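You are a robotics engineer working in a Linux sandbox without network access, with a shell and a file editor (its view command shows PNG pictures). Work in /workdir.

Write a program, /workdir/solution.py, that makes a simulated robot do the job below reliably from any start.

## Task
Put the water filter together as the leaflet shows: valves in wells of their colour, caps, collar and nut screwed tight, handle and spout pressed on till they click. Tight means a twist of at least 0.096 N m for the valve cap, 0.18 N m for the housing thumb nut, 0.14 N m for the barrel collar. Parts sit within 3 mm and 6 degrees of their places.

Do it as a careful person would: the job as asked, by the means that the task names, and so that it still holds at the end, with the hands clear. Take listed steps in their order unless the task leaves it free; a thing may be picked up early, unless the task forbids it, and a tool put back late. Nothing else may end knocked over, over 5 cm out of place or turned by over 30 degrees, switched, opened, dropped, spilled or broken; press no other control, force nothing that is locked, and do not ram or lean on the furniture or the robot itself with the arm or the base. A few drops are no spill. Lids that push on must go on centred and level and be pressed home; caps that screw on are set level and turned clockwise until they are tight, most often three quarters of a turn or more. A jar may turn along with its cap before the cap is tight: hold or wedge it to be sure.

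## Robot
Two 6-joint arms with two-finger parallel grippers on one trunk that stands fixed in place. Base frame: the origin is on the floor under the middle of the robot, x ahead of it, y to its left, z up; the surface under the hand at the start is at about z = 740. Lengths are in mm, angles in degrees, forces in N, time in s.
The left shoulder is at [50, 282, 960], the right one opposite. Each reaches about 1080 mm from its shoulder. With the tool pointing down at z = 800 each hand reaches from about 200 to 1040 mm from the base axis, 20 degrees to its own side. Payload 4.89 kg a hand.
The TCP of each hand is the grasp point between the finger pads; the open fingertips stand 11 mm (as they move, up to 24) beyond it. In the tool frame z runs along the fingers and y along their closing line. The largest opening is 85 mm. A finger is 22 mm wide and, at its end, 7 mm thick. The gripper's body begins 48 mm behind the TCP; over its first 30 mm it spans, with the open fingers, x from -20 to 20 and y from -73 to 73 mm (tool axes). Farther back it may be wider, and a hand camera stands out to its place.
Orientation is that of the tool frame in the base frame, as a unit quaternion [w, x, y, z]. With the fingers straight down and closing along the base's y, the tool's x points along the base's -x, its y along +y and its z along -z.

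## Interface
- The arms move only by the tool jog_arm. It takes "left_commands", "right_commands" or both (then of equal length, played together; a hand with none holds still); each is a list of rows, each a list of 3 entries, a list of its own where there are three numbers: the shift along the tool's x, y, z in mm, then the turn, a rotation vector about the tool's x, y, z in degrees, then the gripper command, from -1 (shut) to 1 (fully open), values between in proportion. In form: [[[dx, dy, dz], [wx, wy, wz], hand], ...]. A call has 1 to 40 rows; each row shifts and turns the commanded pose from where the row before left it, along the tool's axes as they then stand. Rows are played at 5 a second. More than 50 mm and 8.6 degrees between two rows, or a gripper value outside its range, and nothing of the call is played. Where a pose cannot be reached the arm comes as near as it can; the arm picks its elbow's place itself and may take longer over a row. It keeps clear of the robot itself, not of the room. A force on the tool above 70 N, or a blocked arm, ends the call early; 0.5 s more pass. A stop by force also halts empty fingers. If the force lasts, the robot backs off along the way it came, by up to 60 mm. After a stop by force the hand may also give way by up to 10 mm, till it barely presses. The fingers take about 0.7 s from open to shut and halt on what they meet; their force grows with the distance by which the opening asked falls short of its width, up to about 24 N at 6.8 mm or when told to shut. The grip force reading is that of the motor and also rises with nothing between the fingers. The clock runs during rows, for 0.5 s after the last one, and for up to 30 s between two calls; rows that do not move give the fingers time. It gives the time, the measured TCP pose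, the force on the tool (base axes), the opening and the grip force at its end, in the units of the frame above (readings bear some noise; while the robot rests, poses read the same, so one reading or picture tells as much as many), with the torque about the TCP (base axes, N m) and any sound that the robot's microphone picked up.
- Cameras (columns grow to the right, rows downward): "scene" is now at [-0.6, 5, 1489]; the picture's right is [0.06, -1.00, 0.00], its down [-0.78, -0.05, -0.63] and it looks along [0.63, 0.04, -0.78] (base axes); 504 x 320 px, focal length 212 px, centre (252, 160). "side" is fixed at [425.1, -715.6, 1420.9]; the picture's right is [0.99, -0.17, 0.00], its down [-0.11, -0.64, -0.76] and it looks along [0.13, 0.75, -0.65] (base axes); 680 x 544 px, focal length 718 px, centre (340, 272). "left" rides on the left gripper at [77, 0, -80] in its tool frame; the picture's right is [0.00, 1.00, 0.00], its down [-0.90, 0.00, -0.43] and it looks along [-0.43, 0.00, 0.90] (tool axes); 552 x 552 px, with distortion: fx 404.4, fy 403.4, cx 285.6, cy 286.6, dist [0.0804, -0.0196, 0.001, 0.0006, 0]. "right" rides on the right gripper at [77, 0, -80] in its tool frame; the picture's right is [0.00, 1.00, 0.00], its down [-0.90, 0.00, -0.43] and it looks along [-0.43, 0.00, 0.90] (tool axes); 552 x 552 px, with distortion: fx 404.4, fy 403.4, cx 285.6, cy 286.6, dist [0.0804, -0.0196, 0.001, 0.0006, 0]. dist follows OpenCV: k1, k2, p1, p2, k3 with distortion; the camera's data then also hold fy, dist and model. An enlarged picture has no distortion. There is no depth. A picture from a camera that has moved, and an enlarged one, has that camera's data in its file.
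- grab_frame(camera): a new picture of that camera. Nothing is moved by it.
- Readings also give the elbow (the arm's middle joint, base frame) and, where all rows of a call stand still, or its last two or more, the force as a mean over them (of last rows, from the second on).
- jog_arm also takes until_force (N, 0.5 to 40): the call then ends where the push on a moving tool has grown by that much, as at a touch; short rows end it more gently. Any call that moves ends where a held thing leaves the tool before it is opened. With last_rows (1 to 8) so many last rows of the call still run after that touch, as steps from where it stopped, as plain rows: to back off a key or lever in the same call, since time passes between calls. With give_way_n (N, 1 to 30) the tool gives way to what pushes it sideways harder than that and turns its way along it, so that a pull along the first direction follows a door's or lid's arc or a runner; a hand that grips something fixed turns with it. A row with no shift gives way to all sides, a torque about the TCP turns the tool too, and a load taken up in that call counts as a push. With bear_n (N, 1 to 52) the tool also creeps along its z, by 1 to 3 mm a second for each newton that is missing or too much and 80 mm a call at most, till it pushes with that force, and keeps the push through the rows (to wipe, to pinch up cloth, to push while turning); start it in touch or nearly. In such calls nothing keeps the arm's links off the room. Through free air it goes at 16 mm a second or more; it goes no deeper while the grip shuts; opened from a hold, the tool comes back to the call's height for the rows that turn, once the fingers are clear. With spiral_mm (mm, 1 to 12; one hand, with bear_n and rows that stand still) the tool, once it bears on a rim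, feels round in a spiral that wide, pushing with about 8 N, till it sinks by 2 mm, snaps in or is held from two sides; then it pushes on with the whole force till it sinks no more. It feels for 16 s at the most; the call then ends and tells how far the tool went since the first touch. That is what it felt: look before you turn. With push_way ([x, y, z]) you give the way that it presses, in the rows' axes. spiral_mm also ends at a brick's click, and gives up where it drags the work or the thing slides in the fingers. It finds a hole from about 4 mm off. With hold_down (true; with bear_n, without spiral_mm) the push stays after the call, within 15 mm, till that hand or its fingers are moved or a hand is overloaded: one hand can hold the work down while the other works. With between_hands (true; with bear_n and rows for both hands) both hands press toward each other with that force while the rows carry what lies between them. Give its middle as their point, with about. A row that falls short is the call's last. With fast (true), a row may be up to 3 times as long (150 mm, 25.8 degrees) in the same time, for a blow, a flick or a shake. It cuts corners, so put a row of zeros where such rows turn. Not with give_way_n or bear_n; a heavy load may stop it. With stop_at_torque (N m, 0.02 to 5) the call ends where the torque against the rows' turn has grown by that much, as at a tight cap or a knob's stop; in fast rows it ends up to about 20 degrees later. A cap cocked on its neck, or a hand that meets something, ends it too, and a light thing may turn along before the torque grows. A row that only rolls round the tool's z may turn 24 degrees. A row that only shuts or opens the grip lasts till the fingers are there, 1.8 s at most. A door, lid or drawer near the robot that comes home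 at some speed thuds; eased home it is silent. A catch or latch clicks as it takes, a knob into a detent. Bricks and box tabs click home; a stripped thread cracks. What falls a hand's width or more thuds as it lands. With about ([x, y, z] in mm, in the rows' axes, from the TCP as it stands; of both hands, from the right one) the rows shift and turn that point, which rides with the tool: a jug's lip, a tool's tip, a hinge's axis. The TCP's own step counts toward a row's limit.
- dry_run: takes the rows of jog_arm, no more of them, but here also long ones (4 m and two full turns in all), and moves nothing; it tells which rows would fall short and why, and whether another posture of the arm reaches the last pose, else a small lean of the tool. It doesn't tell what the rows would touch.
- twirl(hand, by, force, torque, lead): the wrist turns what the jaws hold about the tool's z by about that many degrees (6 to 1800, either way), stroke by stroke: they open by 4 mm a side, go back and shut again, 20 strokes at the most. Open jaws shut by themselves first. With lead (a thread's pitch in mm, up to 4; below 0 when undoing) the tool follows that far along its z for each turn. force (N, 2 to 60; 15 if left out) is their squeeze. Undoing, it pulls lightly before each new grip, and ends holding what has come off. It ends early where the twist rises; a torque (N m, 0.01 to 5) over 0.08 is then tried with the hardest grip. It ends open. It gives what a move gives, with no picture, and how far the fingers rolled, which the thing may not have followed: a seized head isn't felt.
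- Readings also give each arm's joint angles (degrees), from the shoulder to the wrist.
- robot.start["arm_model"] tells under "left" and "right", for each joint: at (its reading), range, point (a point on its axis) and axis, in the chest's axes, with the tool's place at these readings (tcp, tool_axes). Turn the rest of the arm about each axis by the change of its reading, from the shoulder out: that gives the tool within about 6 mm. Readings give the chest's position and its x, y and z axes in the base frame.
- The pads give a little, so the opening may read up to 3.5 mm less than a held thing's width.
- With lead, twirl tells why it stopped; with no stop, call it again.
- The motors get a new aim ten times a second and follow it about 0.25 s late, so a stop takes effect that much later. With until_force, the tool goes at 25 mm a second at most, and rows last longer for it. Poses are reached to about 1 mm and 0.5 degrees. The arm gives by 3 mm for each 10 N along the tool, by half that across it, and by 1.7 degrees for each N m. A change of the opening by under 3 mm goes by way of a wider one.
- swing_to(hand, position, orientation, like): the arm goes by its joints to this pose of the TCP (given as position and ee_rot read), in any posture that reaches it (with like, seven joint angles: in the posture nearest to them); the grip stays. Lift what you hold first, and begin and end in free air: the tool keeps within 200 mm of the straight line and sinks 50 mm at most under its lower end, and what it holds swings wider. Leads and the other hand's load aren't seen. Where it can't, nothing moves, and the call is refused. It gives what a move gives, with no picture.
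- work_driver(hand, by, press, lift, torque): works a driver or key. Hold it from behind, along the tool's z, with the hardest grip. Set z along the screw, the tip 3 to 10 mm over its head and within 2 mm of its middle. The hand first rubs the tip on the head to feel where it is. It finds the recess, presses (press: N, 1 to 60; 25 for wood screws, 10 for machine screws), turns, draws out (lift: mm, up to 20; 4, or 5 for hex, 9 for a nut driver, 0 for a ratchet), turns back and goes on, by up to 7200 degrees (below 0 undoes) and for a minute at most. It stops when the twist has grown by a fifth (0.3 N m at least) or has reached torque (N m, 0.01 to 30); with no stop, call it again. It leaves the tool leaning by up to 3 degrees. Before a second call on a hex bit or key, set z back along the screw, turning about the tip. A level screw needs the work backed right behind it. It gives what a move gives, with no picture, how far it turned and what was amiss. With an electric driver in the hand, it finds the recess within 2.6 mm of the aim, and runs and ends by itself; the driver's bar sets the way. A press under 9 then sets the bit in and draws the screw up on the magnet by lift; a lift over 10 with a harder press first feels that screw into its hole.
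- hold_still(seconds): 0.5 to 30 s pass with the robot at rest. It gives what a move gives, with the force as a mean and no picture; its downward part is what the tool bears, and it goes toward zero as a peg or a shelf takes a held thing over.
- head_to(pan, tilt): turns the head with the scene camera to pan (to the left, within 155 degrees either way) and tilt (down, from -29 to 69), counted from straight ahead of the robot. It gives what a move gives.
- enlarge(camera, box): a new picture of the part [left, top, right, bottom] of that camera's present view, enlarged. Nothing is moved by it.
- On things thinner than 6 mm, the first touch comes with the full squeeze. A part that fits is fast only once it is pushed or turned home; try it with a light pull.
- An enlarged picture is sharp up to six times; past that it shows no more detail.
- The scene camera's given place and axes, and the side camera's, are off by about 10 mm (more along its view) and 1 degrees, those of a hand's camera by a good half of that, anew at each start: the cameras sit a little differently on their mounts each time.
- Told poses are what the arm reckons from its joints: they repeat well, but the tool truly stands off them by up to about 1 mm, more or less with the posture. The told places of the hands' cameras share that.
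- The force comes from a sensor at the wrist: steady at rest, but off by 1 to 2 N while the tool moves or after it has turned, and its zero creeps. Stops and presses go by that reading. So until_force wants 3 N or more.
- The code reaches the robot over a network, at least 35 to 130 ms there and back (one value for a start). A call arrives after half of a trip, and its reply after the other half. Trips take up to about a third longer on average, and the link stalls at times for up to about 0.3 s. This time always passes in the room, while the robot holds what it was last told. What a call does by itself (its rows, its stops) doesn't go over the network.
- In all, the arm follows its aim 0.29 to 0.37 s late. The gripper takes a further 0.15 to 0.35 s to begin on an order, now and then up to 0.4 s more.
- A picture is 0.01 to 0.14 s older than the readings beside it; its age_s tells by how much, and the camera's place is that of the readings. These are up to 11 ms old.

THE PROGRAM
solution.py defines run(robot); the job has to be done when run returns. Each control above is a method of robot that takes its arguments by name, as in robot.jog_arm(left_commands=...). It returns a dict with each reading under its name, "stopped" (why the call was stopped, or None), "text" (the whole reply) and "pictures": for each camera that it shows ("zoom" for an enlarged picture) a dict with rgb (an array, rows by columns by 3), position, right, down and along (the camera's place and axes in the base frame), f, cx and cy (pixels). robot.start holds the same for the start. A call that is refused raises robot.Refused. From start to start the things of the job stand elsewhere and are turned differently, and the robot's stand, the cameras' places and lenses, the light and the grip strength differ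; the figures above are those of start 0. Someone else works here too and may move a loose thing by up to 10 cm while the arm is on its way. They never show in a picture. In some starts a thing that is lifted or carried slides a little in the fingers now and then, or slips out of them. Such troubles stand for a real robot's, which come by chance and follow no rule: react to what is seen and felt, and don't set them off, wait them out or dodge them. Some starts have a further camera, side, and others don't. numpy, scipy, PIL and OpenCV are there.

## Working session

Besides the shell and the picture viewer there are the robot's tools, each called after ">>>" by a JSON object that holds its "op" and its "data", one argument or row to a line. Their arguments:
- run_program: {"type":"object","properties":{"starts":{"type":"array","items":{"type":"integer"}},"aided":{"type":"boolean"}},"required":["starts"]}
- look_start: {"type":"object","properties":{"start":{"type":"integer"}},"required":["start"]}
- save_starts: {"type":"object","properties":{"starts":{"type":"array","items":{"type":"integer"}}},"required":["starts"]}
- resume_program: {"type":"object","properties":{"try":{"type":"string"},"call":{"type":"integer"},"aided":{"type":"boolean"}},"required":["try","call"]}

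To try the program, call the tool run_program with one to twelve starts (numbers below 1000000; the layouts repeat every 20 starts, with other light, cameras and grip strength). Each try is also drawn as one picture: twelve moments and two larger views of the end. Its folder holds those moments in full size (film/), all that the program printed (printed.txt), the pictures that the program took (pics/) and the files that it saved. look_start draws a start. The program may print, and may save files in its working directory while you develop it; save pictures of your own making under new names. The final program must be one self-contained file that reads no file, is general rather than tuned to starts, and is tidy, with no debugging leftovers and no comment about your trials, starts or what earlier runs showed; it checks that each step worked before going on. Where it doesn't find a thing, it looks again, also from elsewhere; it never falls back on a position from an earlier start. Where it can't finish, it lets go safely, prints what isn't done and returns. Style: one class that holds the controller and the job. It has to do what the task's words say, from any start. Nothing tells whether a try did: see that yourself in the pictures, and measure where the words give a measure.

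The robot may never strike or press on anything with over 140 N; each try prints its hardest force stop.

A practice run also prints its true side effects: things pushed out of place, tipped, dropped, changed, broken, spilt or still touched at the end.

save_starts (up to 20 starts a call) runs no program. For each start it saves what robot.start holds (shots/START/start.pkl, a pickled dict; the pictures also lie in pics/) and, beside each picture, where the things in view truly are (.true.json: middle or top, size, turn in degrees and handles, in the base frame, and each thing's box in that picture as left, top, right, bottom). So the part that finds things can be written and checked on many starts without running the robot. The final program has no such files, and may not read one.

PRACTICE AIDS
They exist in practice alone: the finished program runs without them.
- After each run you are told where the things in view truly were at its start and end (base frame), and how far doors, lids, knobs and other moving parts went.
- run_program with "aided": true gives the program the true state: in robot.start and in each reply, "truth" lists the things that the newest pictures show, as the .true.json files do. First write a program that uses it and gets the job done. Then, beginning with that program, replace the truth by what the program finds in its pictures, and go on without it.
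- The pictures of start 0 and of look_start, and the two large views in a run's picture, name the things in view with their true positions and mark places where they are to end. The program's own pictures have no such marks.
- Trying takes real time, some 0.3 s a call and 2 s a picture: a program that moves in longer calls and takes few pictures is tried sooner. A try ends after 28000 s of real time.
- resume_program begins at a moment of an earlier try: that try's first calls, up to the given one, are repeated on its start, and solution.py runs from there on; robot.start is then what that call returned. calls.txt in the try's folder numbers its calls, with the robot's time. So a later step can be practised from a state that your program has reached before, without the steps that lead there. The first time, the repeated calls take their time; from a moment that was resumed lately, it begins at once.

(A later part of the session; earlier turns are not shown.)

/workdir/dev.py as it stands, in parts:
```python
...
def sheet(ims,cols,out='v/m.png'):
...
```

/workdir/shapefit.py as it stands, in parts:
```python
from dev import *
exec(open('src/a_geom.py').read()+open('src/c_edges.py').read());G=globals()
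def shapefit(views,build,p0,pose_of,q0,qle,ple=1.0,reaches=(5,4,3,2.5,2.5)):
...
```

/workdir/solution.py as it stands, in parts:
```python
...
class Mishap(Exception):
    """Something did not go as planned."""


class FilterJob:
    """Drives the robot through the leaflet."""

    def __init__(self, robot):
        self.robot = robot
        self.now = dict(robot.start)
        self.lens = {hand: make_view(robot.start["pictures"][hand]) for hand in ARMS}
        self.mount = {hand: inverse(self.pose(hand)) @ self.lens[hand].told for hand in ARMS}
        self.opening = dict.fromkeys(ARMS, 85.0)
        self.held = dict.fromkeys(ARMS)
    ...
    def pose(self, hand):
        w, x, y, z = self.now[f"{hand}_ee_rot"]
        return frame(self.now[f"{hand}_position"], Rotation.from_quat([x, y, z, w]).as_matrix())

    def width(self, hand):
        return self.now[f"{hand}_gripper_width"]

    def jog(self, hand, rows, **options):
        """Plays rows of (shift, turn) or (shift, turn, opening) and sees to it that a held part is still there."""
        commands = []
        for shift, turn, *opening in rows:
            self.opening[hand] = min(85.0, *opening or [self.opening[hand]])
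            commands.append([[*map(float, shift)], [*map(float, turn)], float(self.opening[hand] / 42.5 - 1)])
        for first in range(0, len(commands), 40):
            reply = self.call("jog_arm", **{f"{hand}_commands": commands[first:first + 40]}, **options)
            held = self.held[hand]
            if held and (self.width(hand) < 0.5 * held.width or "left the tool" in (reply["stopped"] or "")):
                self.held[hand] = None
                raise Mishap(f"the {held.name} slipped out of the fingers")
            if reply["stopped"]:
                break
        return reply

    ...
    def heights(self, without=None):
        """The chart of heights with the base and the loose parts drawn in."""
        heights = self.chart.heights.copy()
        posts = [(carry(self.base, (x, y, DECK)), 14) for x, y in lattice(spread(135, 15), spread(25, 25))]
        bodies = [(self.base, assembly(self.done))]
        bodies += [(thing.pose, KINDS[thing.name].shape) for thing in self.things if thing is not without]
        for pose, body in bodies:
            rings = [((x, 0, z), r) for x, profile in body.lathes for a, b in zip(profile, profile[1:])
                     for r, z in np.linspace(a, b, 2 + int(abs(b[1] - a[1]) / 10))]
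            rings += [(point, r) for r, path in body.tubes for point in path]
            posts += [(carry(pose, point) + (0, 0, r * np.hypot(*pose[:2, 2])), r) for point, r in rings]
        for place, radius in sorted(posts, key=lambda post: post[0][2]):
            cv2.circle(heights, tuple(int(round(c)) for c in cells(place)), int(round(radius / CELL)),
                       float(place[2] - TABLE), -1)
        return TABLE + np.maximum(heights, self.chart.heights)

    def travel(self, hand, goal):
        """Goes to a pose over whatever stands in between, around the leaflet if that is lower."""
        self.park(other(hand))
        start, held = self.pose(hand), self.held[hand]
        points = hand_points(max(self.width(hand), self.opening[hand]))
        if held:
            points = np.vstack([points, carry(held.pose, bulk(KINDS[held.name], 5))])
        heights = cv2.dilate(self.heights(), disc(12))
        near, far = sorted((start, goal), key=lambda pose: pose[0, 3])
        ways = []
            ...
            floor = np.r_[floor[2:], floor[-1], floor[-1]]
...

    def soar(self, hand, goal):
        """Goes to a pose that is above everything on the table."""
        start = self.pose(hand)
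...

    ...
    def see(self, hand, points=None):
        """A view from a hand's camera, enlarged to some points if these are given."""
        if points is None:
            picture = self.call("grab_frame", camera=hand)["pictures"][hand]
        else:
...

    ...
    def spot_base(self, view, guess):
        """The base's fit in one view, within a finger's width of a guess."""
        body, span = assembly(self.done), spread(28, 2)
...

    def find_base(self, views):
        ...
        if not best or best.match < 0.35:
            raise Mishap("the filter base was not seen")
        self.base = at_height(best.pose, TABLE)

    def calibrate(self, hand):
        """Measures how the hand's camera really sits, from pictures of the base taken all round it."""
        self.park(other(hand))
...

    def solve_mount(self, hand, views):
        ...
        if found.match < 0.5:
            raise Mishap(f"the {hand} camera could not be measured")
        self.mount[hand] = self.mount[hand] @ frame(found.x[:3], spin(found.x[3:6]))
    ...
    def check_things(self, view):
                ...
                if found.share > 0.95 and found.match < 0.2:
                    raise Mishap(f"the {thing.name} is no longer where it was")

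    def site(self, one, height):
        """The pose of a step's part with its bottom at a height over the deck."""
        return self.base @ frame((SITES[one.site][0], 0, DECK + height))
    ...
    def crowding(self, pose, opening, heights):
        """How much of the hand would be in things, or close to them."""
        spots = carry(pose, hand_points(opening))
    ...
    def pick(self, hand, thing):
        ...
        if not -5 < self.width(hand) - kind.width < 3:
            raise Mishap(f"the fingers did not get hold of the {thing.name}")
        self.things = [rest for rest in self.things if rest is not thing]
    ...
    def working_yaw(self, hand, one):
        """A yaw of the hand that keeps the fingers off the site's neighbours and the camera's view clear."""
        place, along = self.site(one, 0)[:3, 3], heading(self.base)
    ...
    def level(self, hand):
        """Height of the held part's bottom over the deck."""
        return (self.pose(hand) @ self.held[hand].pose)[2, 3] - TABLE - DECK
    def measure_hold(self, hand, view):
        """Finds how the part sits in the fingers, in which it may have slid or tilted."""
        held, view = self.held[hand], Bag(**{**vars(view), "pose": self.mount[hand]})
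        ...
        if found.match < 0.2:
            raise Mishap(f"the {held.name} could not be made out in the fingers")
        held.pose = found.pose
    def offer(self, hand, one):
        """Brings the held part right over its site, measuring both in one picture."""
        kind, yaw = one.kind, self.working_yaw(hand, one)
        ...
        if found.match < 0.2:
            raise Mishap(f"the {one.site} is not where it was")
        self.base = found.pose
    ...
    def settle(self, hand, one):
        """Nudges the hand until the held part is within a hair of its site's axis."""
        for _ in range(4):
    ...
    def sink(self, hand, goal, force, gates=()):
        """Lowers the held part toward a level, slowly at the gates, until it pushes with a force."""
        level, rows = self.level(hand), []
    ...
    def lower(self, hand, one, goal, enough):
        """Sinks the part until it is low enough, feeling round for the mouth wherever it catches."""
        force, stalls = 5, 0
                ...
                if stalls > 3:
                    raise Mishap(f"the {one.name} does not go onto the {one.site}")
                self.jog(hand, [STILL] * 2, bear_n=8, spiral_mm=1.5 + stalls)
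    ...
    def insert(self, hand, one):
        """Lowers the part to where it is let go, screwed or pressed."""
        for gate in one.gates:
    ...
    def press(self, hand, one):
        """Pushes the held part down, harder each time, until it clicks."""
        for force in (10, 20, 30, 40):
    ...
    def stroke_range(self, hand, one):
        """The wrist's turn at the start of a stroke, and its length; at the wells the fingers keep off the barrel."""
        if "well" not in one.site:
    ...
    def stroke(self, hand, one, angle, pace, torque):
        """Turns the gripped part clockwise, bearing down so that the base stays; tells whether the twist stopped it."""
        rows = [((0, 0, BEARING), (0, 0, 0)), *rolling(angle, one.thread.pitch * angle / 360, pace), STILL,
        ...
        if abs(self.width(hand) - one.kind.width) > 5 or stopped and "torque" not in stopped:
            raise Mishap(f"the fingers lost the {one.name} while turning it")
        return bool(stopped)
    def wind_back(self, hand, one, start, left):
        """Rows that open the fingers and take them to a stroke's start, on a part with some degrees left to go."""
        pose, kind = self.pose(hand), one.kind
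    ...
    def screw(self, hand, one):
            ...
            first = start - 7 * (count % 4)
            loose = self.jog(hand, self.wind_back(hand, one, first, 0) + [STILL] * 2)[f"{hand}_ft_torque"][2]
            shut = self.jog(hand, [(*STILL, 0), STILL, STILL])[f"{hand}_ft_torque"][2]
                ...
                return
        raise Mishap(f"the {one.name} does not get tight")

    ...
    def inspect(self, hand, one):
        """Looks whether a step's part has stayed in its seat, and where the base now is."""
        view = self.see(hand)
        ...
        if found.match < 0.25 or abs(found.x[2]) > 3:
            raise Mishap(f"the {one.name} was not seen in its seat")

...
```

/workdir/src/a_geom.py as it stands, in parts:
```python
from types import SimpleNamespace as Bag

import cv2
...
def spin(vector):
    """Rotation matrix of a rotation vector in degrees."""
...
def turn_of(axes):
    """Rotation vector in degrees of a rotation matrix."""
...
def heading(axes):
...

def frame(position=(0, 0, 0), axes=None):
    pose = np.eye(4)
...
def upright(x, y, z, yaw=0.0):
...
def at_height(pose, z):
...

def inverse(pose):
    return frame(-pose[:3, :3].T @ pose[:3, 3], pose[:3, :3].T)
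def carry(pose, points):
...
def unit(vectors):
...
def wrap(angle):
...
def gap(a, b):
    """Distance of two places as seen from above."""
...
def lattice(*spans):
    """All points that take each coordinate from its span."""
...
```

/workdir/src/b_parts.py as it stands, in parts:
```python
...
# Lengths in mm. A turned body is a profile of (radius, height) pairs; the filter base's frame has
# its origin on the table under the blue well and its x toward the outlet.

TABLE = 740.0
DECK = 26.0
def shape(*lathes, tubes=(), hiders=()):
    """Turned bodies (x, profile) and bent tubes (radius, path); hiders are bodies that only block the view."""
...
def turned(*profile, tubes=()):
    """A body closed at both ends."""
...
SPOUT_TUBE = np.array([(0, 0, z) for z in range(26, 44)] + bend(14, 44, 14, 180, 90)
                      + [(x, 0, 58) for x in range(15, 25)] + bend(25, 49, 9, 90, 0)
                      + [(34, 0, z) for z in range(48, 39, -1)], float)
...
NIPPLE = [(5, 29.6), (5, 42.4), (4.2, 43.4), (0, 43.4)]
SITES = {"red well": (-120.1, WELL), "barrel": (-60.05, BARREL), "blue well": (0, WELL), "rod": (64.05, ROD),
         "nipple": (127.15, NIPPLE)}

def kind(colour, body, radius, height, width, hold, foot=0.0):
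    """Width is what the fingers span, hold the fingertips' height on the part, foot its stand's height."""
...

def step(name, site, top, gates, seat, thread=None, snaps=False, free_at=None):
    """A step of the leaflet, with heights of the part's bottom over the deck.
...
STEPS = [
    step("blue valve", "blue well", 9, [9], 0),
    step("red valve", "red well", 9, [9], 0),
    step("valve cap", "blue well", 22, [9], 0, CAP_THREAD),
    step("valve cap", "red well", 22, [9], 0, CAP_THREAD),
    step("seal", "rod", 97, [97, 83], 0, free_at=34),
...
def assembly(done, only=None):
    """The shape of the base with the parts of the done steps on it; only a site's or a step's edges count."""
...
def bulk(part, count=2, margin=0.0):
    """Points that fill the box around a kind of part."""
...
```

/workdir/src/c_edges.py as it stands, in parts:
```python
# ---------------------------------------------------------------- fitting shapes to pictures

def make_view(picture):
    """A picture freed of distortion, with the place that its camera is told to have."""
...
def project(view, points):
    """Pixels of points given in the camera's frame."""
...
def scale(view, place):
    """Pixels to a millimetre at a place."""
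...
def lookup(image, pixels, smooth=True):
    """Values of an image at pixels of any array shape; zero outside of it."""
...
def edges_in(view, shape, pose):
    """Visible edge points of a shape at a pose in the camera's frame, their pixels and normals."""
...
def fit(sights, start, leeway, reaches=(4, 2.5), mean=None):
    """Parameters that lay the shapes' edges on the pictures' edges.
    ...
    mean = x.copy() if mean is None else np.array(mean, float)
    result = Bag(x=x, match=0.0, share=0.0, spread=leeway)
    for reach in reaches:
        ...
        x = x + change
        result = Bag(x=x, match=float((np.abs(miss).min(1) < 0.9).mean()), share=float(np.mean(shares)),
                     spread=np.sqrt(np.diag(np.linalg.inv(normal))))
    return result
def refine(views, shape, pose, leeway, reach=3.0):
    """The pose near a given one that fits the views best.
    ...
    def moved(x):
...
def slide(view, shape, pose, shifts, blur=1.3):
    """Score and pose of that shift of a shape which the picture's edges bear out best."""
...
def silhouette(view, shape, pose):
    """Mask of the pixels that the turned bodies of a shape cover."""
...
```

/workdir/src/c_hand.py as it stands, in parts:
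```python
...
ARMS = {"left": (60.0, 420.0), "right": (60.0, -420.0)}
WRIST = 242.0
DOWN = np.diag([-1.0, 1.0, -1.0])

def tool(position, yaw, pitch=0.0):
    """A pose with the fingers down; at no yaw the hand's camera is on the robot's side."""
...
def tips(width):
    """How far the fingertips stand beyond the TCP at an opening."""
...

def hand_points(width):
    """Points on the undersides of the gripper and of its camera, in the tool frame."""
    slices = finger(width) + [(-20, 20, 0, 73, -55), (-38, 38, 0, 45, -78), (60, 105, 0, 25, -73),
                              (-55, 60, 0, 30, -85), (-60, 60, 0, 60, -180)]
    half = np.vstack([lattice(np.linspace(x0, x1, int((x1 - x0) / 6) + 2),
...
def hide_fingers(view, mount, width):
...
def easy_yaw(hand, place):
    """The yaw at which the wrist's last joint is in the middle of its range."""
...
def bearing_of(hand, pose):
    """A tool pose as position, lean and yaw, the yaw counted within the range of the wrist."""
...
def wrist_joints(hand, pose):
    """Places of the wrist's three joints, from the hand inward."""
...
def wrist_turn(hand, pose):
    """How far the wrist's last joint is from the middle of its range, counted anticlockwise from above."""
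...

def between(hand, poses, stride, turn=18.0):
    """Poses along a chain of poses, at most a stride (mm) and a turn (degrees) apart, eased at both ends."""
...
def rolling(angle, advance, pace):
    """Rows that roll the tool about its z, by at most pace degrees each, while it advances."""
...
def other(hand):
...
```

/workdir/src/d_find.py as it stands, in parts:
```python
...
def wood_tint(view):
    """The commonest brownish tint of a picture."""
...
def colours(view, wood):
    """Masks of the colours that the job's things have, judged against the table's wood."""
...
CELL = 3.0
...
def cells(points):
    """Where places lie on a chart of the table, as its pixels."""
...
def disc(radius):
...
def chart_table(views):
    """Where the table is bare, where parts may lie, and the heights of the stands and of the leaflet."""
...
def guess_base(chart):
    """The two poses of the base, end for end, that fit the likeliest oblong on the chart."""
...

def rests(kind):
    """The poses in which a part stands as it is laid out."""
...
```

```bash
cd /workdir && python - <<'EOF'
p='src/a_geom.py';s=open(p).read()
s=s.replace("from types import SimpleNamespace as Bag\n","from functools import cache\nfrom types import SimpleNamespace as Bag\n")
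s=s.replace('''def frame(position''','''def tilt_of(axes):
    """How far a frame's z stands off the vertical, in degrees."""
    return float(np.degrees(np.arccos(np.clip(axes[2, 2], -1, 1))))


def aim_of(axes):
    """The heading toward which a frame's z is tilted."""
    return float(np.degrees(np.arctan2(axes[1, 2], axes[0, 2])))


def frame(position''')
s=s.replace('''def inverse(pose):''','''def raised(pose, by):
    return frame((0, 0, by)) @ pose


def inverse(pose):''')
open(p,'w').write(s)

p='src/b_parts.py';s=open(p).read()
a=s.index('def kind(');b=s.index('def step(')
s=s[:a]+'''def kind(colour, body, radius, height, width, hold, foot=0.0, lies=((90, 0),)):
    """A kind of part.

    Width is what the fingers span, hold the fingertips' height on the part and foot its stand's height.
    Lies are the tilts, each with a turn about its own axis, at which it rests on its side.
    """
    return Bag(colour=colour, shape=body, radius=radius, height=height, width=width, hold=hold, foot=foot, lies=lies)


VALVE = turned((6.45, 0.8), (6.45, 21.1), (5.5, 22))
KINDS = {
    "blue valve": kind("blue", VALVE, 6.5, 22, 13, 11.5),
    "red valve": kind("red", VALVE, 6.5, 22, 13, 11.5),
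    "valve cap": kind("black", turned((11.5, 0), (15.05, 0), (15.05, 24.3), (13.05, 26.3)), 15.5, 27, 31, 11),
    "seal": kind("orange", turned((21.05, 0.3), (21.05, 4.6), (5.35, 5), (4.5, 4.2)), 21, 5, 42, -1.5, 17.8),
    "carbon core": kind("black", turned((4.5, 0.5), (10.95, 0), (10.95, 69.3), (4.5, 68.8)), 11, 69.5, 22, 42),
    "ceramic element": kind("pale", turned((12.95, 0), (21, 0), (21, 69.6), (12.95, 70), (11.65, 69)), 21, 70, 42, 42),
    "filter housing": kind("teal", turned((23, 0), (26.7, 0), (26.7, 4.7), (25.95, 5.2), (25.95, 80.2), (22.95, 83.7),
                                          (4.3, 83.7)), 26.7, 84, 52, 54),
    "housing thumb nut": kind("yellow", turned((14.5, 4.3), (14.5, 13.9), (14.03, 14.9), (4.3, 14.9)),
                              15, 15, 30, 5.5),
    "piston": kind("pale", turned((13, 1), (13, 15.3), (6, 15.7), (6, 110.8), (4.45, 112.2)), 13, 112, 12, 84, 10,
                   lies=((94, 0),)),
    "barrel collar": kind("black", turned((20, 0), (23.8, 0), (24.05, 15), (22, 17), (6.6, 17)), 24.5, 17, 49, 3),
    "pump handle": kind("yellow", turned((6.5, 0), (11, 0), (11, 12), (20, 13), (21, 15.8), (21, 25), (17, 31.1)),
                        21, 33, 42, 11, lies=((90, 0), (55, 0))),
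    "spout": kind("pale", turned((11.5, 0.85), (11.5, 22.1), tubes=[(3.43, SPOUT_TUBE)]), 11.5, 62, 23, 10,
                  lies=((93, 75), (93, -75))),
}


'''+s[b:]
s+='''def rings(body):
    """Middles and radii of circles that follow each other along a shape."""
    found = [(x, 0, z, r) for x, profile in body.lathes for a, b in zip(profile, profile[1:])
             for r, z in np.linspace(a, b, 2 + int(abs(b[1] - a[1]) / 10))]
    found = np.array(found + [(*point, r) for r, path in body.tubes for point in path])
    return found[:, :3], found[:, 3]


def extent(part, pose):
    """The heights of the lowest and of the highest point of a kind of part at a pose."""
    middles, radii = rings(part.shape)
    heights, sag = carry(pose, middles)[:, 2], radii * np.hypot(*pose[:2, 2])
    ends = carry(pose, [(0, 0, 0), (0, 0, part.height)])[:, 2]
    return min(*(heights - sag), *ends), max(*(heights + sag), *ends)


def on_table(part, pose):
    return raised(pose, TABLE - extent(part, pose)[0])


'''
open(p,'w').write(s)

p='src/c_edges.py';s=open(p).read()
s=s.replace("result = Bag(x=x, match=0.0, share=0.0, spread=leeway)","result = Bag(x=x, match=0.0, share=0.0, count=0)")
s=s.replace('''share=float(np.mean(shares)),
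                     spread=np.sqrt(np.diag(np.linalg.inv(normal))))''','''share=float(np.mean(shares)),
                     count=len(miss))''')
open(p,'w').write(s)

p='src/c_hand.py';s=open(p).read()
s=s.replace("WRIST = 242.0\n","SHOULDER = 960.0\nWRIST = 242.0\n")
s=s.replace("def hand_points(width):","@cache\ndef hand_points(width):")
s=s.replace("(-55, 60, 0, 30, -85), (-60, 60, 0, 60, -180)]","(-55, 60, 0, 30, -85), (-55, 55, 0, 45, -130), (-60, 60, 0, 60, -180)]")
s=s.replace('''def between(hand''','''def arm_points(hand, pose, width):
    """Points on the undersides of the hand and of the wrist at a pose."""
    wrist = wrist_joints(hand, pose)[:, None] + lattice(spread(50, 25), spread(50, 25), [-60])
    return np.vstack([carry(pose, hand_points(round(width))), *wrist])


def reaches(hand, pose):
    """Whether an arm can take a pose: neither folded nor stretched too far, clear of the trunk and the other arm."""
    joints, side = wrist_joints(hand, pose), np.sign(ARMS[hand][1])
    return (156 < np.linalg.norm(joints[2] - (*ARMS[hand], SHOULDER)) < 808 and abs(wrist_turn(hand, pose)) < 169
            and min(*side * joints[:, 1], side * pose[1, 3]) > -280 and gap(pose[:3, 3], ARMS[other(hand)]) > 330
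            and min(*joints[:, 0], carry(pose, hand_points(85))[:, 0].min()) > 138)


def between(hand''')
s+='''def top_grasps(kind, pose):
    """Grasps of a standing part with their widths; leaning ones serve where no arm can stand straight over it."""
    on_stand = abs(pose[2, 3] - TABLE - kind.foot) < 2
    for pitch in (0, 5, -5, 20, -20):
        height = (kind.hold if on_stand else max(kind.hold, 1.2)) + 10 * abs(np.sin(np.radians(pitch)))
        for yaw in heading(pose) + 180 + np.array([0, 12, -12]) if kind.shape.tubes else range(0, 360, 10):
            yield tool(carry(pose, (0, 0, height)), yaw, pitch) @ frame((0, 0, -tips(kind.width))), kind.width


def resting_pitch(kind, held):
    """The pitch of the hand at which a held part is as near to upright as it can be set down."""
    x, y, z = held[:3, 2]
    pitches = wrap(np.array([0, kind.lies[0][0], -kind.lies[0][0], 180]) - np.degrees(np.arctan2(-x, -z)))
    return next((pitch for pitch in pitches if -44 < pitch < 54 and abs(y) < 0.7), 0.0)


def pinches(kind, pose, yaw, pitch, width, line):
    """Grasps at a yaw and pitch that have much of a line in the part between the pads.

    The fingertips stay off the floor, both where the part is taken and where it is set down.
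    """
    axes = tool((0, 0, 0), yaw, pitch)
    held = inverse(axes) @ frame(axes=pose[:3, :3])
    points = carry(held, line)
    first = points[points[:, 2].argmin()]
    for across in spread(21, 3):
        ends = first + lattice([across], [0], np.arange(2, 30, 0.5))
        offsets = points - ends[:, None]
        bite = ((np.abs(offsets[..., 0]) < 10) & (offsets[..., 2] < -1)).sum(1)
        scores = np.minimum(bite, 20) - 0.05 * np.abs(offsets[..., 2].min(1) + 20)
        for turn in (axes, tool((0, 0, 0), 0, resting_pitch(kind, held))):
            scores[carry(turn, ends)[:, 2] - 11 * abs(turn[2, 0]) < extent(kind, turn @ held)[0] + 1.5] = 0
        if scores.max() > 3:
            yield scores.max(), pose @ inverse(held) @ frame(ends[scores.argmax()] - (0, 0, tips(width)))


def fallen_grasps(kind, pose):
    """Grasps of a part that is not upright, with their widths.

    With the slanting ones the hand can turn it up by a quarter; the others only carry it to where there is room.
    """
    tilt, aim = tilt_of(pose), aim_of(pose)
    thick = [z for r, z in kind.shape.lathes[0][1] if r > kind.radius - 0.9]
    axis = lattice([0], [0], np.arange(min(thick), max(thick)))
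    if tilt > 170:
        ways = [(yaw, pitch, 2 * kind.radius, axis) for yaw in range(0, 360, 20) for pitch in (50, 0)]
    else:
        slant = np.clip(tilt - (40 if tilt < 100 else 130), 0, 58)
        ways = [(aim, slant, 2 * kind.radius, axis)]
        ways += [(aim + turn, pitch, 2 * kind.radius, axis) for turn in (0, 180) for pitch in (0, 25, -25)]
    if abs(tilt - 90) < 15 and kind.height < 72 and not kind.shape.tubes:
        level = unit(np.cross(pose[2, :3], (0, 0, 1)))
        chord = kind.shape.middle + np.outer(spread(kind.radius - 1, 1), level)
        ways += [(aim + turn, pitch, kind.height, chord) for turn in (90, -90) for pitch in (0, 25, -25)]
    for yaw, pitch, width, line in ways:
        found = list(pinches(kind, pose, yaw, pitch, width, line))
        yield from ((grasp, width) for score, grasp in found if score > 0.8 * max(best for best, _ in found))


'''
open(p,'w').write(s)

p='src/d_find.py';s=open(p).read()
a=s.index('def rests(')
s=s[:a]+'''def stands(kind, foot):
    """The poses in which a part stands upright at a height over the table."""
    return [upright(0, 0, TABLE + foot, yaw) for yaw in range(0, 360, 10 if kind.shape.tubes else 360)]


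def falls(kind):
    """The poses in which a part may come to rest on the table."""
    tilted = [frame(axes=spin((0, 0, yaw)) @ spin((0, tilt, 0)) @ spin((0, 0, roll)))
              for tilt, roll in kind.lies for yaw in range(0, 360, 8)]
    return stands(kind, 0) + [on_table(kind, pose) for pose in (frame(axes=DOWN), *tilted)]


def seeing(views, kind, pose):
    """The views that have a part's middle in sight."""
    middle = carry(pose, [kind.shape.middle])
    return [view for view in views if lookup(view.free, project(view, carry(inverse(view.pose), middle)), False)[0]]


def refine_part(views, kind, pose, leeway, reach=3.0):
    """Refines a part's pose; one with a tube is tried at several turns, as the gleams on a tube mislead."""
    turns = sorted(spread(15, 2.5), key=abs) if kind.shape.tubes else [0]
    return max((refine(views, kind.shape, pose @ upright(0, 0, 0, turn), leeway, reach) for turn in turns),
               key=lambda found: found.match)


def judge(views, kind, pose, leeway, reach=5.0, body=None):
    """A part's fit near a pose, its match lowered where the part's colour is missing from its place."""
    views, shares = seeing(views, kind, pose) or views, []
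    found = refine(views, body or kind.shape, pose, leeway, reach)
    for view in views:
        mask = silhouette(view, kind.shape, found.pose) & view.free
        shares.append((view.colours[kind.colour] & mask).sum() / max(1, mask.sum()))
    found.match *= min(1.0, np.mean(shares) / (0.15 if kind.colour == "pale" else 0.4), found.share / 0.5)
    return found


def guesses(view, kind, poses, allowed):
    """Those of some poses that fit best, shifted onto each patch of the part's colour."""
    eye, turn, span = view.pose[:3, 3], view.pose[:3, :3], spread(kind.radius + kind.height / 2, 1.5)
    shifts = lattice(span, span, [0])
    _, _, stats, middles = cv2.connectedComponentsWithStats(cv2.medianBlur(view.colours[kind.colour] & view.free, 3))
    for area, middle in zip(stats[1:, 4], middles[1:]):
        ray = unit(turn @ np.r_[(middle - view.centre) / view.f, 1])
        tried = []
        for rest in poses:
            centre = carry(rest, kind.shape.middle)
            place = eye + ray * (centre[2] - eye[2]) / ray[2]
            size = area / scale(view, place) ** 2 * (ray @ turn[:, 2]) ** 3
            if 0.35 * kind.radius ** 2 < size < 9000 and allowed(place):
                axis = np.outer(spread(kind.shape.middle[2], 5), rest[:3, 2])
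                miss = np.linalg.norm(np.cross(shifts, ray)[:, None] + np.cross(axis, ray), axis=2).min(1)
                tried.append(slide(view, kind.shape, frame(place - centre) @ rest, shifts[miss < kind.radius + 4]))
        yield from (pose for _, pose in sorted(tried, key=lambda pair: -pair[0])[:1 + len(tried) // 30])


def find_standing(views, kind, allowed):
    """Fits of a kind of part, standing as it is laid out, to the patches of its colour."""
    fits = []
    for view in views:
        for pose in guesses(view, kind, stands(kind, kind.foot), allowed):
            if not any(np.allclose(pose, other.pose, atol=np.array([0.2, 0.2, 0.2, 2.5])) for other in fits):
                fits.append(judge(views, kind, pose, (3, 3, 0, 0, 0, 5)))
    return fits


def find_strayed(views, kind, allowed):
    """Fits of a kind of part in any pose, on the table or on something low, the best first."""
    fits = []
    for view in views:
        for pose in guesses(view, kind, falls(kind), allowed):
            sight = view.pose[:3, 3] - carry(pose, kind.shape.middle)
            fits += [judge(views, kind, frame(sight * lift / sight[2]) @ pose, (3, 3, 3, 4, 4, 4))
                     for lift in (0, DECK / 2, DECK)]
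    return sorted(fits, key=lambda found: -found.match)


def right_way_round(views, kind, found):
    """A fit or the same end for end, whichever explains more edges."""
    flip = frame(kind.shape.middle, DOWN) @ frame(-kind.shape.middle)
    return max((refine(views, kind.shape, pose, (3, 3, 3, 4, 4, 4)) for pose in (found.pose, found.pose @ flip)),
               key=lambda each: each.count * (each.match - 0.3))


'''
open(p,'w').write(s)
EOF
cat > src/e_job.py <<'EOF'
# ---------------------------------------------------------------- the job

STILL = ((0, 0, 0), (0, 0, 0))
HIGH = TABLE + 215
BEARING = 2.5


class Mishap(Exception):
    """Something did not go as planned."""


class FilterJob:
    """Drives the robot through the leaflet."""

    def __init__(self, robot):
        self.robot = robot
        self.now = dict(robot.start)
        self.lens = {hand: make_view(robot.start["pictures"][hand]) for hand in ARMS}
        self.mount = {hand: inverse(self.pose(hand)) @ self.lens[hand].told for hand in ARMS}
        self.opening = dict.fromkeys(ARMS, 85.0)
        self.held = dict.fromkeys(ARMS)
        self.wood, self.calibrated = {}, set()
        self.chart = self.base = None
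        self.things, self.done, self.sounds = [], [], []

    # ------------------------------------------------------------ moving

    def call(self, name, **arguments):
        try:
            reply = getattr(self.robot, name)(**arguments)
        except self.robot.Refused as refusal:
            raise Mishap(f"{name} was refused: {refusal}") from refusal
        self.now.update(reply)
        self.sounds += [line for line in reply["text"].splitlines() if line.startswith("heard")]
        return reply

    def pose(self, hand):
        w, x, y, z = self.now[f"{hand}_ee_rot"]
        return frame(self.now[f"{hand}_position"], Rotation.from_quat([x, y, z, w]).as_matrix())

    def width(self, hand):
        return self.now[f"{hand}_gripper_width"]

    def jog(self, hand, rows, **options):
        """Plays rows of (shift, turn) or (shift, turn, opening) and sees to it that a held part is still there."""
        commands = []
        for shift, turn, *opening in rows:
            self.opening[hand] = min(85.0, *opening or [self.opening[hand]])
            commands.append([[*map(float, shift)], [*map(float, turn)], float(self.opening[hand] / 42.5 - 1)])
        for first in range(0, len(commands), 40):
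            reply = self.call("jog_arm", **{f"{hand}_commands": commands[first:first + 40]}, **options)
            held = self.held[hand]
            if held and (self.width(hand) < 0.5 * held.width or "left the tool" in (reply["stopped"] or "")):
                self.held[hand] = None
                raise Mishap(f"the {held.name} slipped out of the fingers")
            if reply["stopped"]:
                break
        return reply

    def move(self, hand, *goals, stride=45.0, **options):
        way = between(hand, [self.pose(hand), *goals], stride)
        links = [inverse(a) @ b for a, b in zip(way, way[1:])]
        rows = [(link[:3, 3], turn_of(link[:3, :3])) for link in links]
        if max(np.linalg.norm(turn) for _, turn in rows) > 8.5:
            options["fast"] = True
        reply = self.jog(hand, rows + [STILL], **options)
        if reply["stopped"] or np.linalg.norm(self.pose(hand)[:3, 3] - goals[-1][:3, 3]) > 12:
            raise Mishap(f"the {hand} hand did not get to its place ({reply['stopped'] or 'out of reach'})")

    def grip(self, hand, opening):
        self.jog(hand, [(*STILL, opening)])

    def bodies(self, without=None):
        """Shapes and poses of the base with what is on it, and of the loose parts."""
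        return [(assembly(self.done), self.base)] + [(KINDS[thing.name].shape, thing.pose)
                                                     for thing in self.things if thing is not without]

    def heights(self, without=None):
        """The chart of heights with the base and the loose parts drawn in."""
        heights = self.chart.heights.copy()
        posts = [(carry(self.base, (x, y, DECK)), 14) for x, y in lattice(spread(135, 15), spread(25, 25))]
        for body, pose in self.bodies(without):
            posts += [(carry(pose, point) + (0, 0, r * np.hypot(*pose[:2, 2])), r) for point, r in zip(*rings(body))]
        for place, radius in sorted(posts, key=lambda post: post[0][2]):
            cv2.circle(heights, tuple(int(round(c)) for c in cells(place)), int(round(radius / CELL)),
                       float(place[2] - TABLE), -1)
        return TABLE + np.maximum(heights, self.chart.heights)

    def travel(self, hand, goal):
        """Goes to a pose over whatever stands in between, around the leaflet if that is lower."""
        self.park(other(hand))
        start, held, width = self.pose(hand), self.held[hand], max(self.width(hand), self.opening[hand])
        load = carry(held.pose, bulk(KINDS[held.name], 5)) if held else np.zeros((0, 3))
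        heights = cv2.dilate(self.heights(), disc(12))
        near, far = sorted((start, goal), key=lambda pose: pose[0, 3])
        ways = []
        for corner in ([], [frame((near[0, 3], *far[1:3, 3]), far[:3, :3])]):
            way = between(hand, [at_height(pose, 0) for pose in (start, *corner, goal)], 12, 6)
            spots = np.array([np.vstack([arm_points(hand, pose, width), carry(pose, load)]) for pose in way])
            floor = (np.maximum(lookup(heights, cells(spots), False) + 20, TABLE + 50) - spots[..., 2]).max(1)
            floor = np.maximum.accumulate(np.maximum(floor, start[2, 3] if held else HIGH))
            floor = np.r_[floor[2:], floor[-1], floor[-1]]
            ways.append((floor[-1] + 40 * len(corner), [at_height(pose, z) for pose, z in zip(way, floor)]))
        self.move(hand, *min(ways, key=lambda way: way[0])[1], goal, stride=25 if held else 45)

    def soar(self, hand, goal):
        """Goes to a pose that is above everything on the table."""
        start = self.pose(hand)
        back = min(0.0, 780 / gap(start[:3, 3], ARMS[hand]) - 1) * (start[:2, 3] - ARMS[hand])
        self.move(hand, at_height(start, max(start[2, 3], HIGH)), at_height(frame((*back, 0)) @ start, goal[2, 3]), goal)

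    def park(self, hand):
        place = (400, 1.15 * ARMS[hand][1], TABLE + 350)
        if np.linalg.norm(self.pose(hand)[:3, 3] - place) > 20:
            self.soar(hand, tool(place, 0))

    def let_go(self, hand):
        """Opens the fingers a little and draws the hand back and up."""
        self.held[hand] = None
        self.grip(hand, self.width(hand) + (14 if self.opening[hand] == 0 else 0))
        back = self.pose(hand) @ frame((0, 0, -45))
        self.move(hand, back, at_height(back, max(HIGH + 10, back[2, 3])), stride=25)

    # ------------------------------------------------------------ looking

    def see(self, hand, points=None):
        """A view from a hand's camera, enlarged to some points if these are given."""
        if points is None:
            picture = self.call("grab_frame", camera=hand)["pictures"][hand]
        else:
            pixels = project(self.lens[hand], carry(inverse(self.pose(hand) @ self.mount[hand]), points))
            full = np.array(self.lens[hand].free.shape[::-1]) - 1
            side = int(np.clip(np.ptp(pixels, axis=0).max(), 100, full.min()))
            left, top = np.clip((pixels.min(0) + pixels.max(0) - side) / 2, 0, full - side).astype(int).tolist()
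            picture = self.call("enlarge", camera=hand, box=[left, top, left + side, top + side])["pictures"]["zoom"]
        view = make_view(picture)
        view.hand, view.tool = hand, self.pose(hand)
        view.pose = view.tool @ self.mount[hand]
        hide_fingers(view, self.mount[hand], self.width(hand))
        if hand in self.wood:
            view.colours = colours(view, self.wood[hand])
        return view

    def sweep(self, shift):
        """Pictures of the whole table from above."""
        views = []
        for hand in ARMS:
            self.park(other(hand))
            mine = []
            for x, y, pitch in ((700, 370, 14), (700, 90, 14), (450, 90, 25), (450, 370, 25)):
                place = (x - abs(shift), np.sign(ARMS[hand][1]) * (y + shift), TABLE + 350)
                self.soar(hand, tool(place, 0, pitch - abs(shift) / 6))
                mine.append(self.see(hand))
            self.wood[hand] = np.median([wood_tint(view) for view in mine], axis=0)
            for view in mine:
                view.colours = colours(view, self.wood[hand])
            views += mine
        return views

    def surround(self, points):
        """Enlarged views of some points from all sides."""
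        place, views = points.mean(0), []
        hand = min(ARMS, key=lambda hand: gap(place, ARMS[hand]))
        self.opening[hand] = 85.0
        for turn in (-135, -45, 45, 135):
            pose = tool((*place[:2], HIGH + 20), easy_yaw(hand, place) + turn) @ frame((50, 0, 0))
            if reaches(hand, pose):
                self.travel(hand, pose)
                views.append(self.see(hand, points))
        return views

    def spot_base(self, view, guess):
        """The base's fit in one view, within a finger's width of a guess."""
        body, span = assembly(self.done), spread(28, 2)
        tried = [slide(view, body, guess @ upright(0, 0, 0, yaw), lattice(span, span, spread(16, 4)), 2)
                 for yaw in spread(4, 2)]
        return refine([view], body, max(tried, key=lambda pair: pair[0])[1], (5, 5, 5, 0, 0, 3), 6)

    def find_base(self, views):
        body, places = assembly(self.done), guess_base(chart_table(views)) + [self.base] * (self.base is not None)
        fits = [self.spot_base(view, guess) for guess in places for view in views
                if edges_in(view, body, inverse(view.pose) @ guess).share > 0.6]
        best = max(fits, key=lambda found: found.match, default=None)
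        if not best or best.match < 0.35:
            raise Mishap("the filter base was not seen")
        self.base = at_height(best.pose, TABLE)
        if len(self.calibrated) == len(ARMS):
            self.base = refine(views, body, self.base, (3, 3, 0, 0, 0, 2)).pose

    def calibrate(self, hand):
        """Measures how the hand's camera really sits, from pictures of the base taken all round it."""
        self.park(other(hand))
        place = self.base[:2, 3]
        self.soar(hand, tool((*place, TABLE + 320), easy_yaw(hand, place), 20))
        views = [self.see(hand)]
        for yaw, height in ((80, 190), (0, 190), (-80, 190), (-80, 310)):
            self.move(hand, tool((*place, TABLE + height), yaw))
            views.append(self.see(hand))
        self.solve_mount(hand, views)
        self.calibrated.add(hand)

    def solve_mount(self, hand, views):
        body, seen = assembly([]), [self.spot_base(view, self.base).pose for view in views]
        rough = np.linalg.lstsq(np.vstack([np.c_[-view.pose[:3, :3], np.eye(3, 2)] for view in views]),
                                np.hstack([pose[:3, 3] - (0, 0, TABLE) for pose in seen]), rcond=None)[0]

        def sight(view):
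            return view, body, lambda x: inverse(view.pose @ frame(x[:3], spin(x[3:6]))) @ upright(*x[6:])

        found = fit([sight(view) for view in views], [*rough[:3], 0, 0, 0, *rough[3:], TABLE, heading(seen[2])],
                    [5, 5, 5, 1, 1, 1, 6, 6, 0.01, 2], (14, 10, 8, 6, 4, 3, 2.5))
        if found.match < 0.5:
            raise Mishap(f"the {hand} camera could not be measured")
        self.mount[hand] = self.mount[hand] @ frame(found.x[:3], spin(found.x[3:6]))
        self.base = upright(*found.x[6:])

    def missing(self):
        """Names of the parts that are still to be fitted and whose places are not known."""
        names = [one.name for one in STEPS[len(self.done):]]
        for thing in self.things:
            names.remove(thing.name)
        return names

    def over_table(self, place):
        return lookup(self.chart.usable, cells([place]), False)[0]

    def take_stock(self, views):
        """Lists the parts as they are laid out."""
        def allowed(place):
            x, y, _ = np.abs(carry(inverse(self.base), place))
            return self.over_table(place) and (x > 146 or y > 40)

        fits = [(name, found) for name in KINDS for found in find_standing(views, KINDS[name], allowed)]
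        for name, found in sorted(fits, key=lambda pair: -pair[1].match):
            apart = all(gap(found.pose[:3, 3], thing.pose[:3, 3]) > 15 for thing in self.things)
            if found.match > 0.45 and apart and name in self.missing():
                self.things.append(Bag(name=name, pose=found.pose))

    def keep_unmoved(self, views):
        """Forgets the parts that are no longer seen in their places."""
        fits = [judge(views, KINDS[thing.name], thing.pose, (1, 1, 0, 0, 0, 1), 2) for thing in self.things]
        self.things = [thing for thing, found in zip(self.things, fits)
                       if found.match > 0.42 and np.linalg.norm(found.x[:2]) < 2.5]

    def look_on_site(self, one):
        """Lists a step's part if it sits anywhere between the top of its site and its seat."""
        kind, fits = one.kind, []
        views = self.surround(np.vstack([carry(self.site(one, level), bulk(kind, margin=5))
                                         for level in (one.seat, one.top)]))
        for level in np.arange(one.seat, one.top + 3, 3) if views else []:
            body = Bag(**{**vars(kind.shape), "hiders": [
                (x - SITES[one.site][0], [(r, z - DECK - level) for r, z in profile])
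                for x, profile in assembly(self.done).lathes]})
            fits.append(judge(views, kind, self.site(one, level), (1.5, 1.5, 2, 3, 3, 3), 3, body))
        best = max(fits, key=lambda found: found.match, default=None)
        if best and best.match > 0.4:
            self.things.append(Bag(name=one.name, pose=best.pose))

    def examine(self, name, pose):
        """Looks closely at what may be a part, and lists it if it is one."""
        kind = KINDS[name]
        middle = carry(pose, kind.shape.middle)
        views = self.surround(carry(pose, bulk(kind, margin=20)))
        if not views:
            return False
        fits = find_strayed(views, kind, lambda place: gap(place, middle) < 60)
        best = max([judge(views, kind, pose, (3, 3, 3, 4, 4, 4)), *fits], key=lambda found: found.match)
        if best.match > 0.35:
            self.things.append(Bag(name=name, pose=right_way_round(views, kind, best).pose))
        return best.match > 0.35

    def search(self, views, name):
        """Looks for a part that has been moved or has fallen, among what the known things do not explain."""
        kind, tried = KINDS[name], []
        views = [Bag(**vars(view)) for view in views]
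        for view in views:
            view.free = view.free & np.uint8(sum(silhouette(view, *body) for body in self.bodies()) == 0)
        for found in find_strayed(views, kind, self.over_table):
            middle = carry(found.pose, kind.shape.middle)
            if found.match > 0.2 and len(tried) < 3 and all(gap(middle, place) > 30 for place in tried):
                tried.append(middle)
                if self.examine(name, found.pose):
                    return

    def survey(self, one, shift):
        """Finds the base and all parts that are still loose; a part in a hand is put down on the way."""
        views = self.sweep(shift)
        self.find_base(views)
        for hand in ("right", "left"):
            if hand not in self.calibrated:
                self.calibrate(hand)
        for view in views:
            view.pose = view.tool @ self.mount[view.hand]
        first, self.chart = self.chart is None, chart_table(views)
        if first:
            self.take_stock(views)
        else:
            self.keep_unmoved(views)
        for hand in ARMS:
            if self.held[hand]:
                self.set_aside(hand)
        if one.name in self.missing():
            self.look_on_site(one)
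        for name in self.missing():
            self.search(views, name)

    def check_scene(self, view):
        """Makes sure that nothing in view has been moved."""
        for body, pose in self.bodies():
            mask = silhouette(view, body, pose)
            if mask.any() and view.colours["wood"][mask > 0].mean() > 0.85:
                found = refine([view], body, pose, (1, 1, 0, 0, 0, 0))
                if found.share > 0.95 and found.match < 0.2:
                    raise Mishap("something is no longer where it was")

    def site(self, one, height):
        """The pose of a step's part with its bottom at a height over the deck."""
        return self.base @ frame((SITES[one.site][0], 0, DECK + height))

    def on_site(self, one, pose):
        return gap(pose[:3, 3], self.site(one, 0)[:3, 3]) < 8 and tilt_of(pose) < 15

    # ------------------------------------------------------------ fetching

    def margins(self, without=None):
        """The chart of heights, grown by a little, by more and by much."""
        heights = self.heights(without)
        return [cv2.dilate(heights, disc(side)) + top for side, top in ((3, 0), (9, 3), (21, 6))]

    def crowding(self, hand, pose, opening, margins):
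        """How much of the hand would be in things, or close to them."""
        spots = arm_points(hand, pose, opening)
        return sum(weight * np.clip(lookup(chart, cells(spots), False) - spots[:, 2], 0, 5).sum()
                   for chart, weight in zip(margins, (1, 0.1, 0.01)))

    def plans(self, one, thing):
        """Ways to take a part, with their costs; only from a ready grasp it can go straight to its site."""
        kind, margins, site = one.kind, self.margins(without=thing), self.site(one, 230)[:3, 3]
        for grasp, width in (top_grasps if tilt_of(thing.pose) < 15 else fallen_grasps)(kind, thing.pose):
            held, lean = inverse(grasp) @ thing.pose, 180 - tilt_of(grasp)
            after = tilt_of(tool(site, 0, resting_pitch(kind, held)) @ held)
            for hand in ARMS:
                if reaches(hand, grasp) and reaches(hand, at_height(grasp, HIGH)):
                    ready = lean < 7 and tilt_of(held) > 165 and reaches(hand, tool(site, easy_yaw(hand, site)))
                    awkward = 10 * abs(held[1, 0]) if kind.shape.tubes and ready else abs(wrist_turn(hand, grasp)) / 300
                    cost = (self.crowding(hand, grasp, width + 16, margins) + awkward
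                            + max(gap(grasp[:3, 3], ARMS[hand]), gap(site, ARMS[hand])) / 100
                            + (lean if ready else 40 + after / 20 + lean / 50))
                    yield Bag(cost=cost, hand=hand, thing=thing, grasp=grasp, width=width, ready=ready)

    def pick(self, plan):
        """Takes hold of a part, after a look from high up and one from close by."""
        hand, thing, grasp = plan.hand, plan.thing, plan.grasp
        kind = KINDS[thing.name]
        self.opening[hand] = 85.0
        self.travel(hand, at_height(grasp, HIGH))
        self.check_scene(self.see(hand))
        self.things = [rest for rest in self.things if rest is not thing]
        self.opening[hand] = plan.width + 16
        rise = extent(kind, thing.pose)[1] + 25 - arm_points(hand, grasp, plan.width)[:, 2].min()
        self.move(hand, raised(grasp, rise))
        view = self.see(hand, carry(thing.pose, bulk(kind, margin=10)))
        found = refine_part([view], kind, thing.pose, (3, 3, 0, 0, 0, 3))
        if found.match < 0.25:
            raise Mishap(f"the {thing.name} is no longer where it was")
        grasp = frame((*found.x[:2], 0)) @ grasp
        self.move(hand, raised(grasp, rise - 15), grasp, stride=5, until_force=10)
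        self.grip(hand, 0)
        if not -5 < self.width(hand) - plan.width < 3:
            raise Mishap(f"the fingers did not get hold of the {thing.name}")
        self.held[hand] = Bag(name=thing.name, width=self.width(hand), pose=inverse(self.pose(hand)) @ found.pose)

    def free_spot(self, hand):
        """The tool's pose for setting the held part down where there is room to take it up again."""
        held, margins, best = self.held[hand], self.margins(), (np.inf, None)
        kind = KINDS[held.name]
        room = CELL * cv2.distanceTransform(np.uint8((margins[0] == TABLE) & (self.chart.covered == 0)), cv2.DIST_L2, 3)
        spots = lattice(range(330, 800, 40), spread(440, 40), [0])
        for spot, space in zip(spots, lookup(room, cells(spots), False)):
            for yaw in range(0, 360, 30) if space > kind.radius + 25 else []:
                pose = tool(spot, yaw, resting_pitch(kind, held.pose))
                part = on_table(kind, pose @ held.pose)
                poses = [part @ inverse(held.pose), tool(spot + (0, 0, TABLE + 25), aim_of(part), 50)]
                poses = poses[:1] if tilt_of(part) < 15 else poses
                if all(reaches(hand, raised(each, by)) for each in poses for by in (0, 200)):
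                    shared = reaches(other(hand), tool((*spot[:2], HIGH), easy_yaw(other(hand), spot)))
                    cost = (sum(self.crowding(hand, each, held.width + 16, margins) for each in poses)
                            + max(0, abs(wrist_turn(hand, poses[-1])) - 120) / 10 + max(0, 90 - space) / 10
                            + gap(spot, self.pose(hand)[:3, 3]) / 300 + 2 * (not shared))
                    best = min(best, (cost, poses[0]), key=lambda pair: pair[0])
        if best[1] is None:
            raise Mishap(f"there is no room to put the {held.name} down")
        return best[1]

    def set_aside(self, hand):
        """Puts the held part down on a free spot of the table, as upright as the grasp allows."""
        held, goal = self.held[hand], self.free_spot(hand)
        self.travel(hand, raised(goal, 25))
        floor = (goal @ held.pose)[2, 3] - TABLE - DECK
        self.sink(hand, floor - 4, 4, [floor, floor - 3])
        self.things.append(Bag(name=held.name, pose=on_table(KINDS[held.name], self.pose(hand) @ held.pose)))
        self.let_go(hand)

    def fetch(self, one):
        """Takes a step's part, a stray one first, into a hand that reaches its site, and tells which hand."""
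        for _ in range(5):
            things = [thing for thing in self.things if thing.name == one.name]
            strays = [thing for thing in things if tilt_of(thing.pose) > 15 or thing.pose[2, 3] > TABLE + DECK - 4]
            plan = min((plan for thing in strays or things for plan in self.plans(one, thing)),
                       key=lambda plan: plan.cost, default=None)
            if not plan:
                raise Mishap(f"no {one.name} was found within reach")
            self.pick(plan)
            if not self.on_site(one, plan.thing.pose):
                self.move(plan.hand, raised(self.pose(plan.hand), 25), stride=10)
            if plan.ready:
                return plan.hand
            self.set_aside(plan.hand)
        raise Mishap(f"the {one.name} could not be stood up")

    # ------------------------------------------------------------ fitting

    def working_yaw(self, hand, one):
        """A yaw of the hand that keeps the fingers off the site's neighbours and the camera's view clear."""
        place, along = self.site(one, 0)[:3, 3], heading(self.base)
        if one.kind.shape.tubes:
            return along - heading(DOWN @ self.held[hand].pose[:3, :3])
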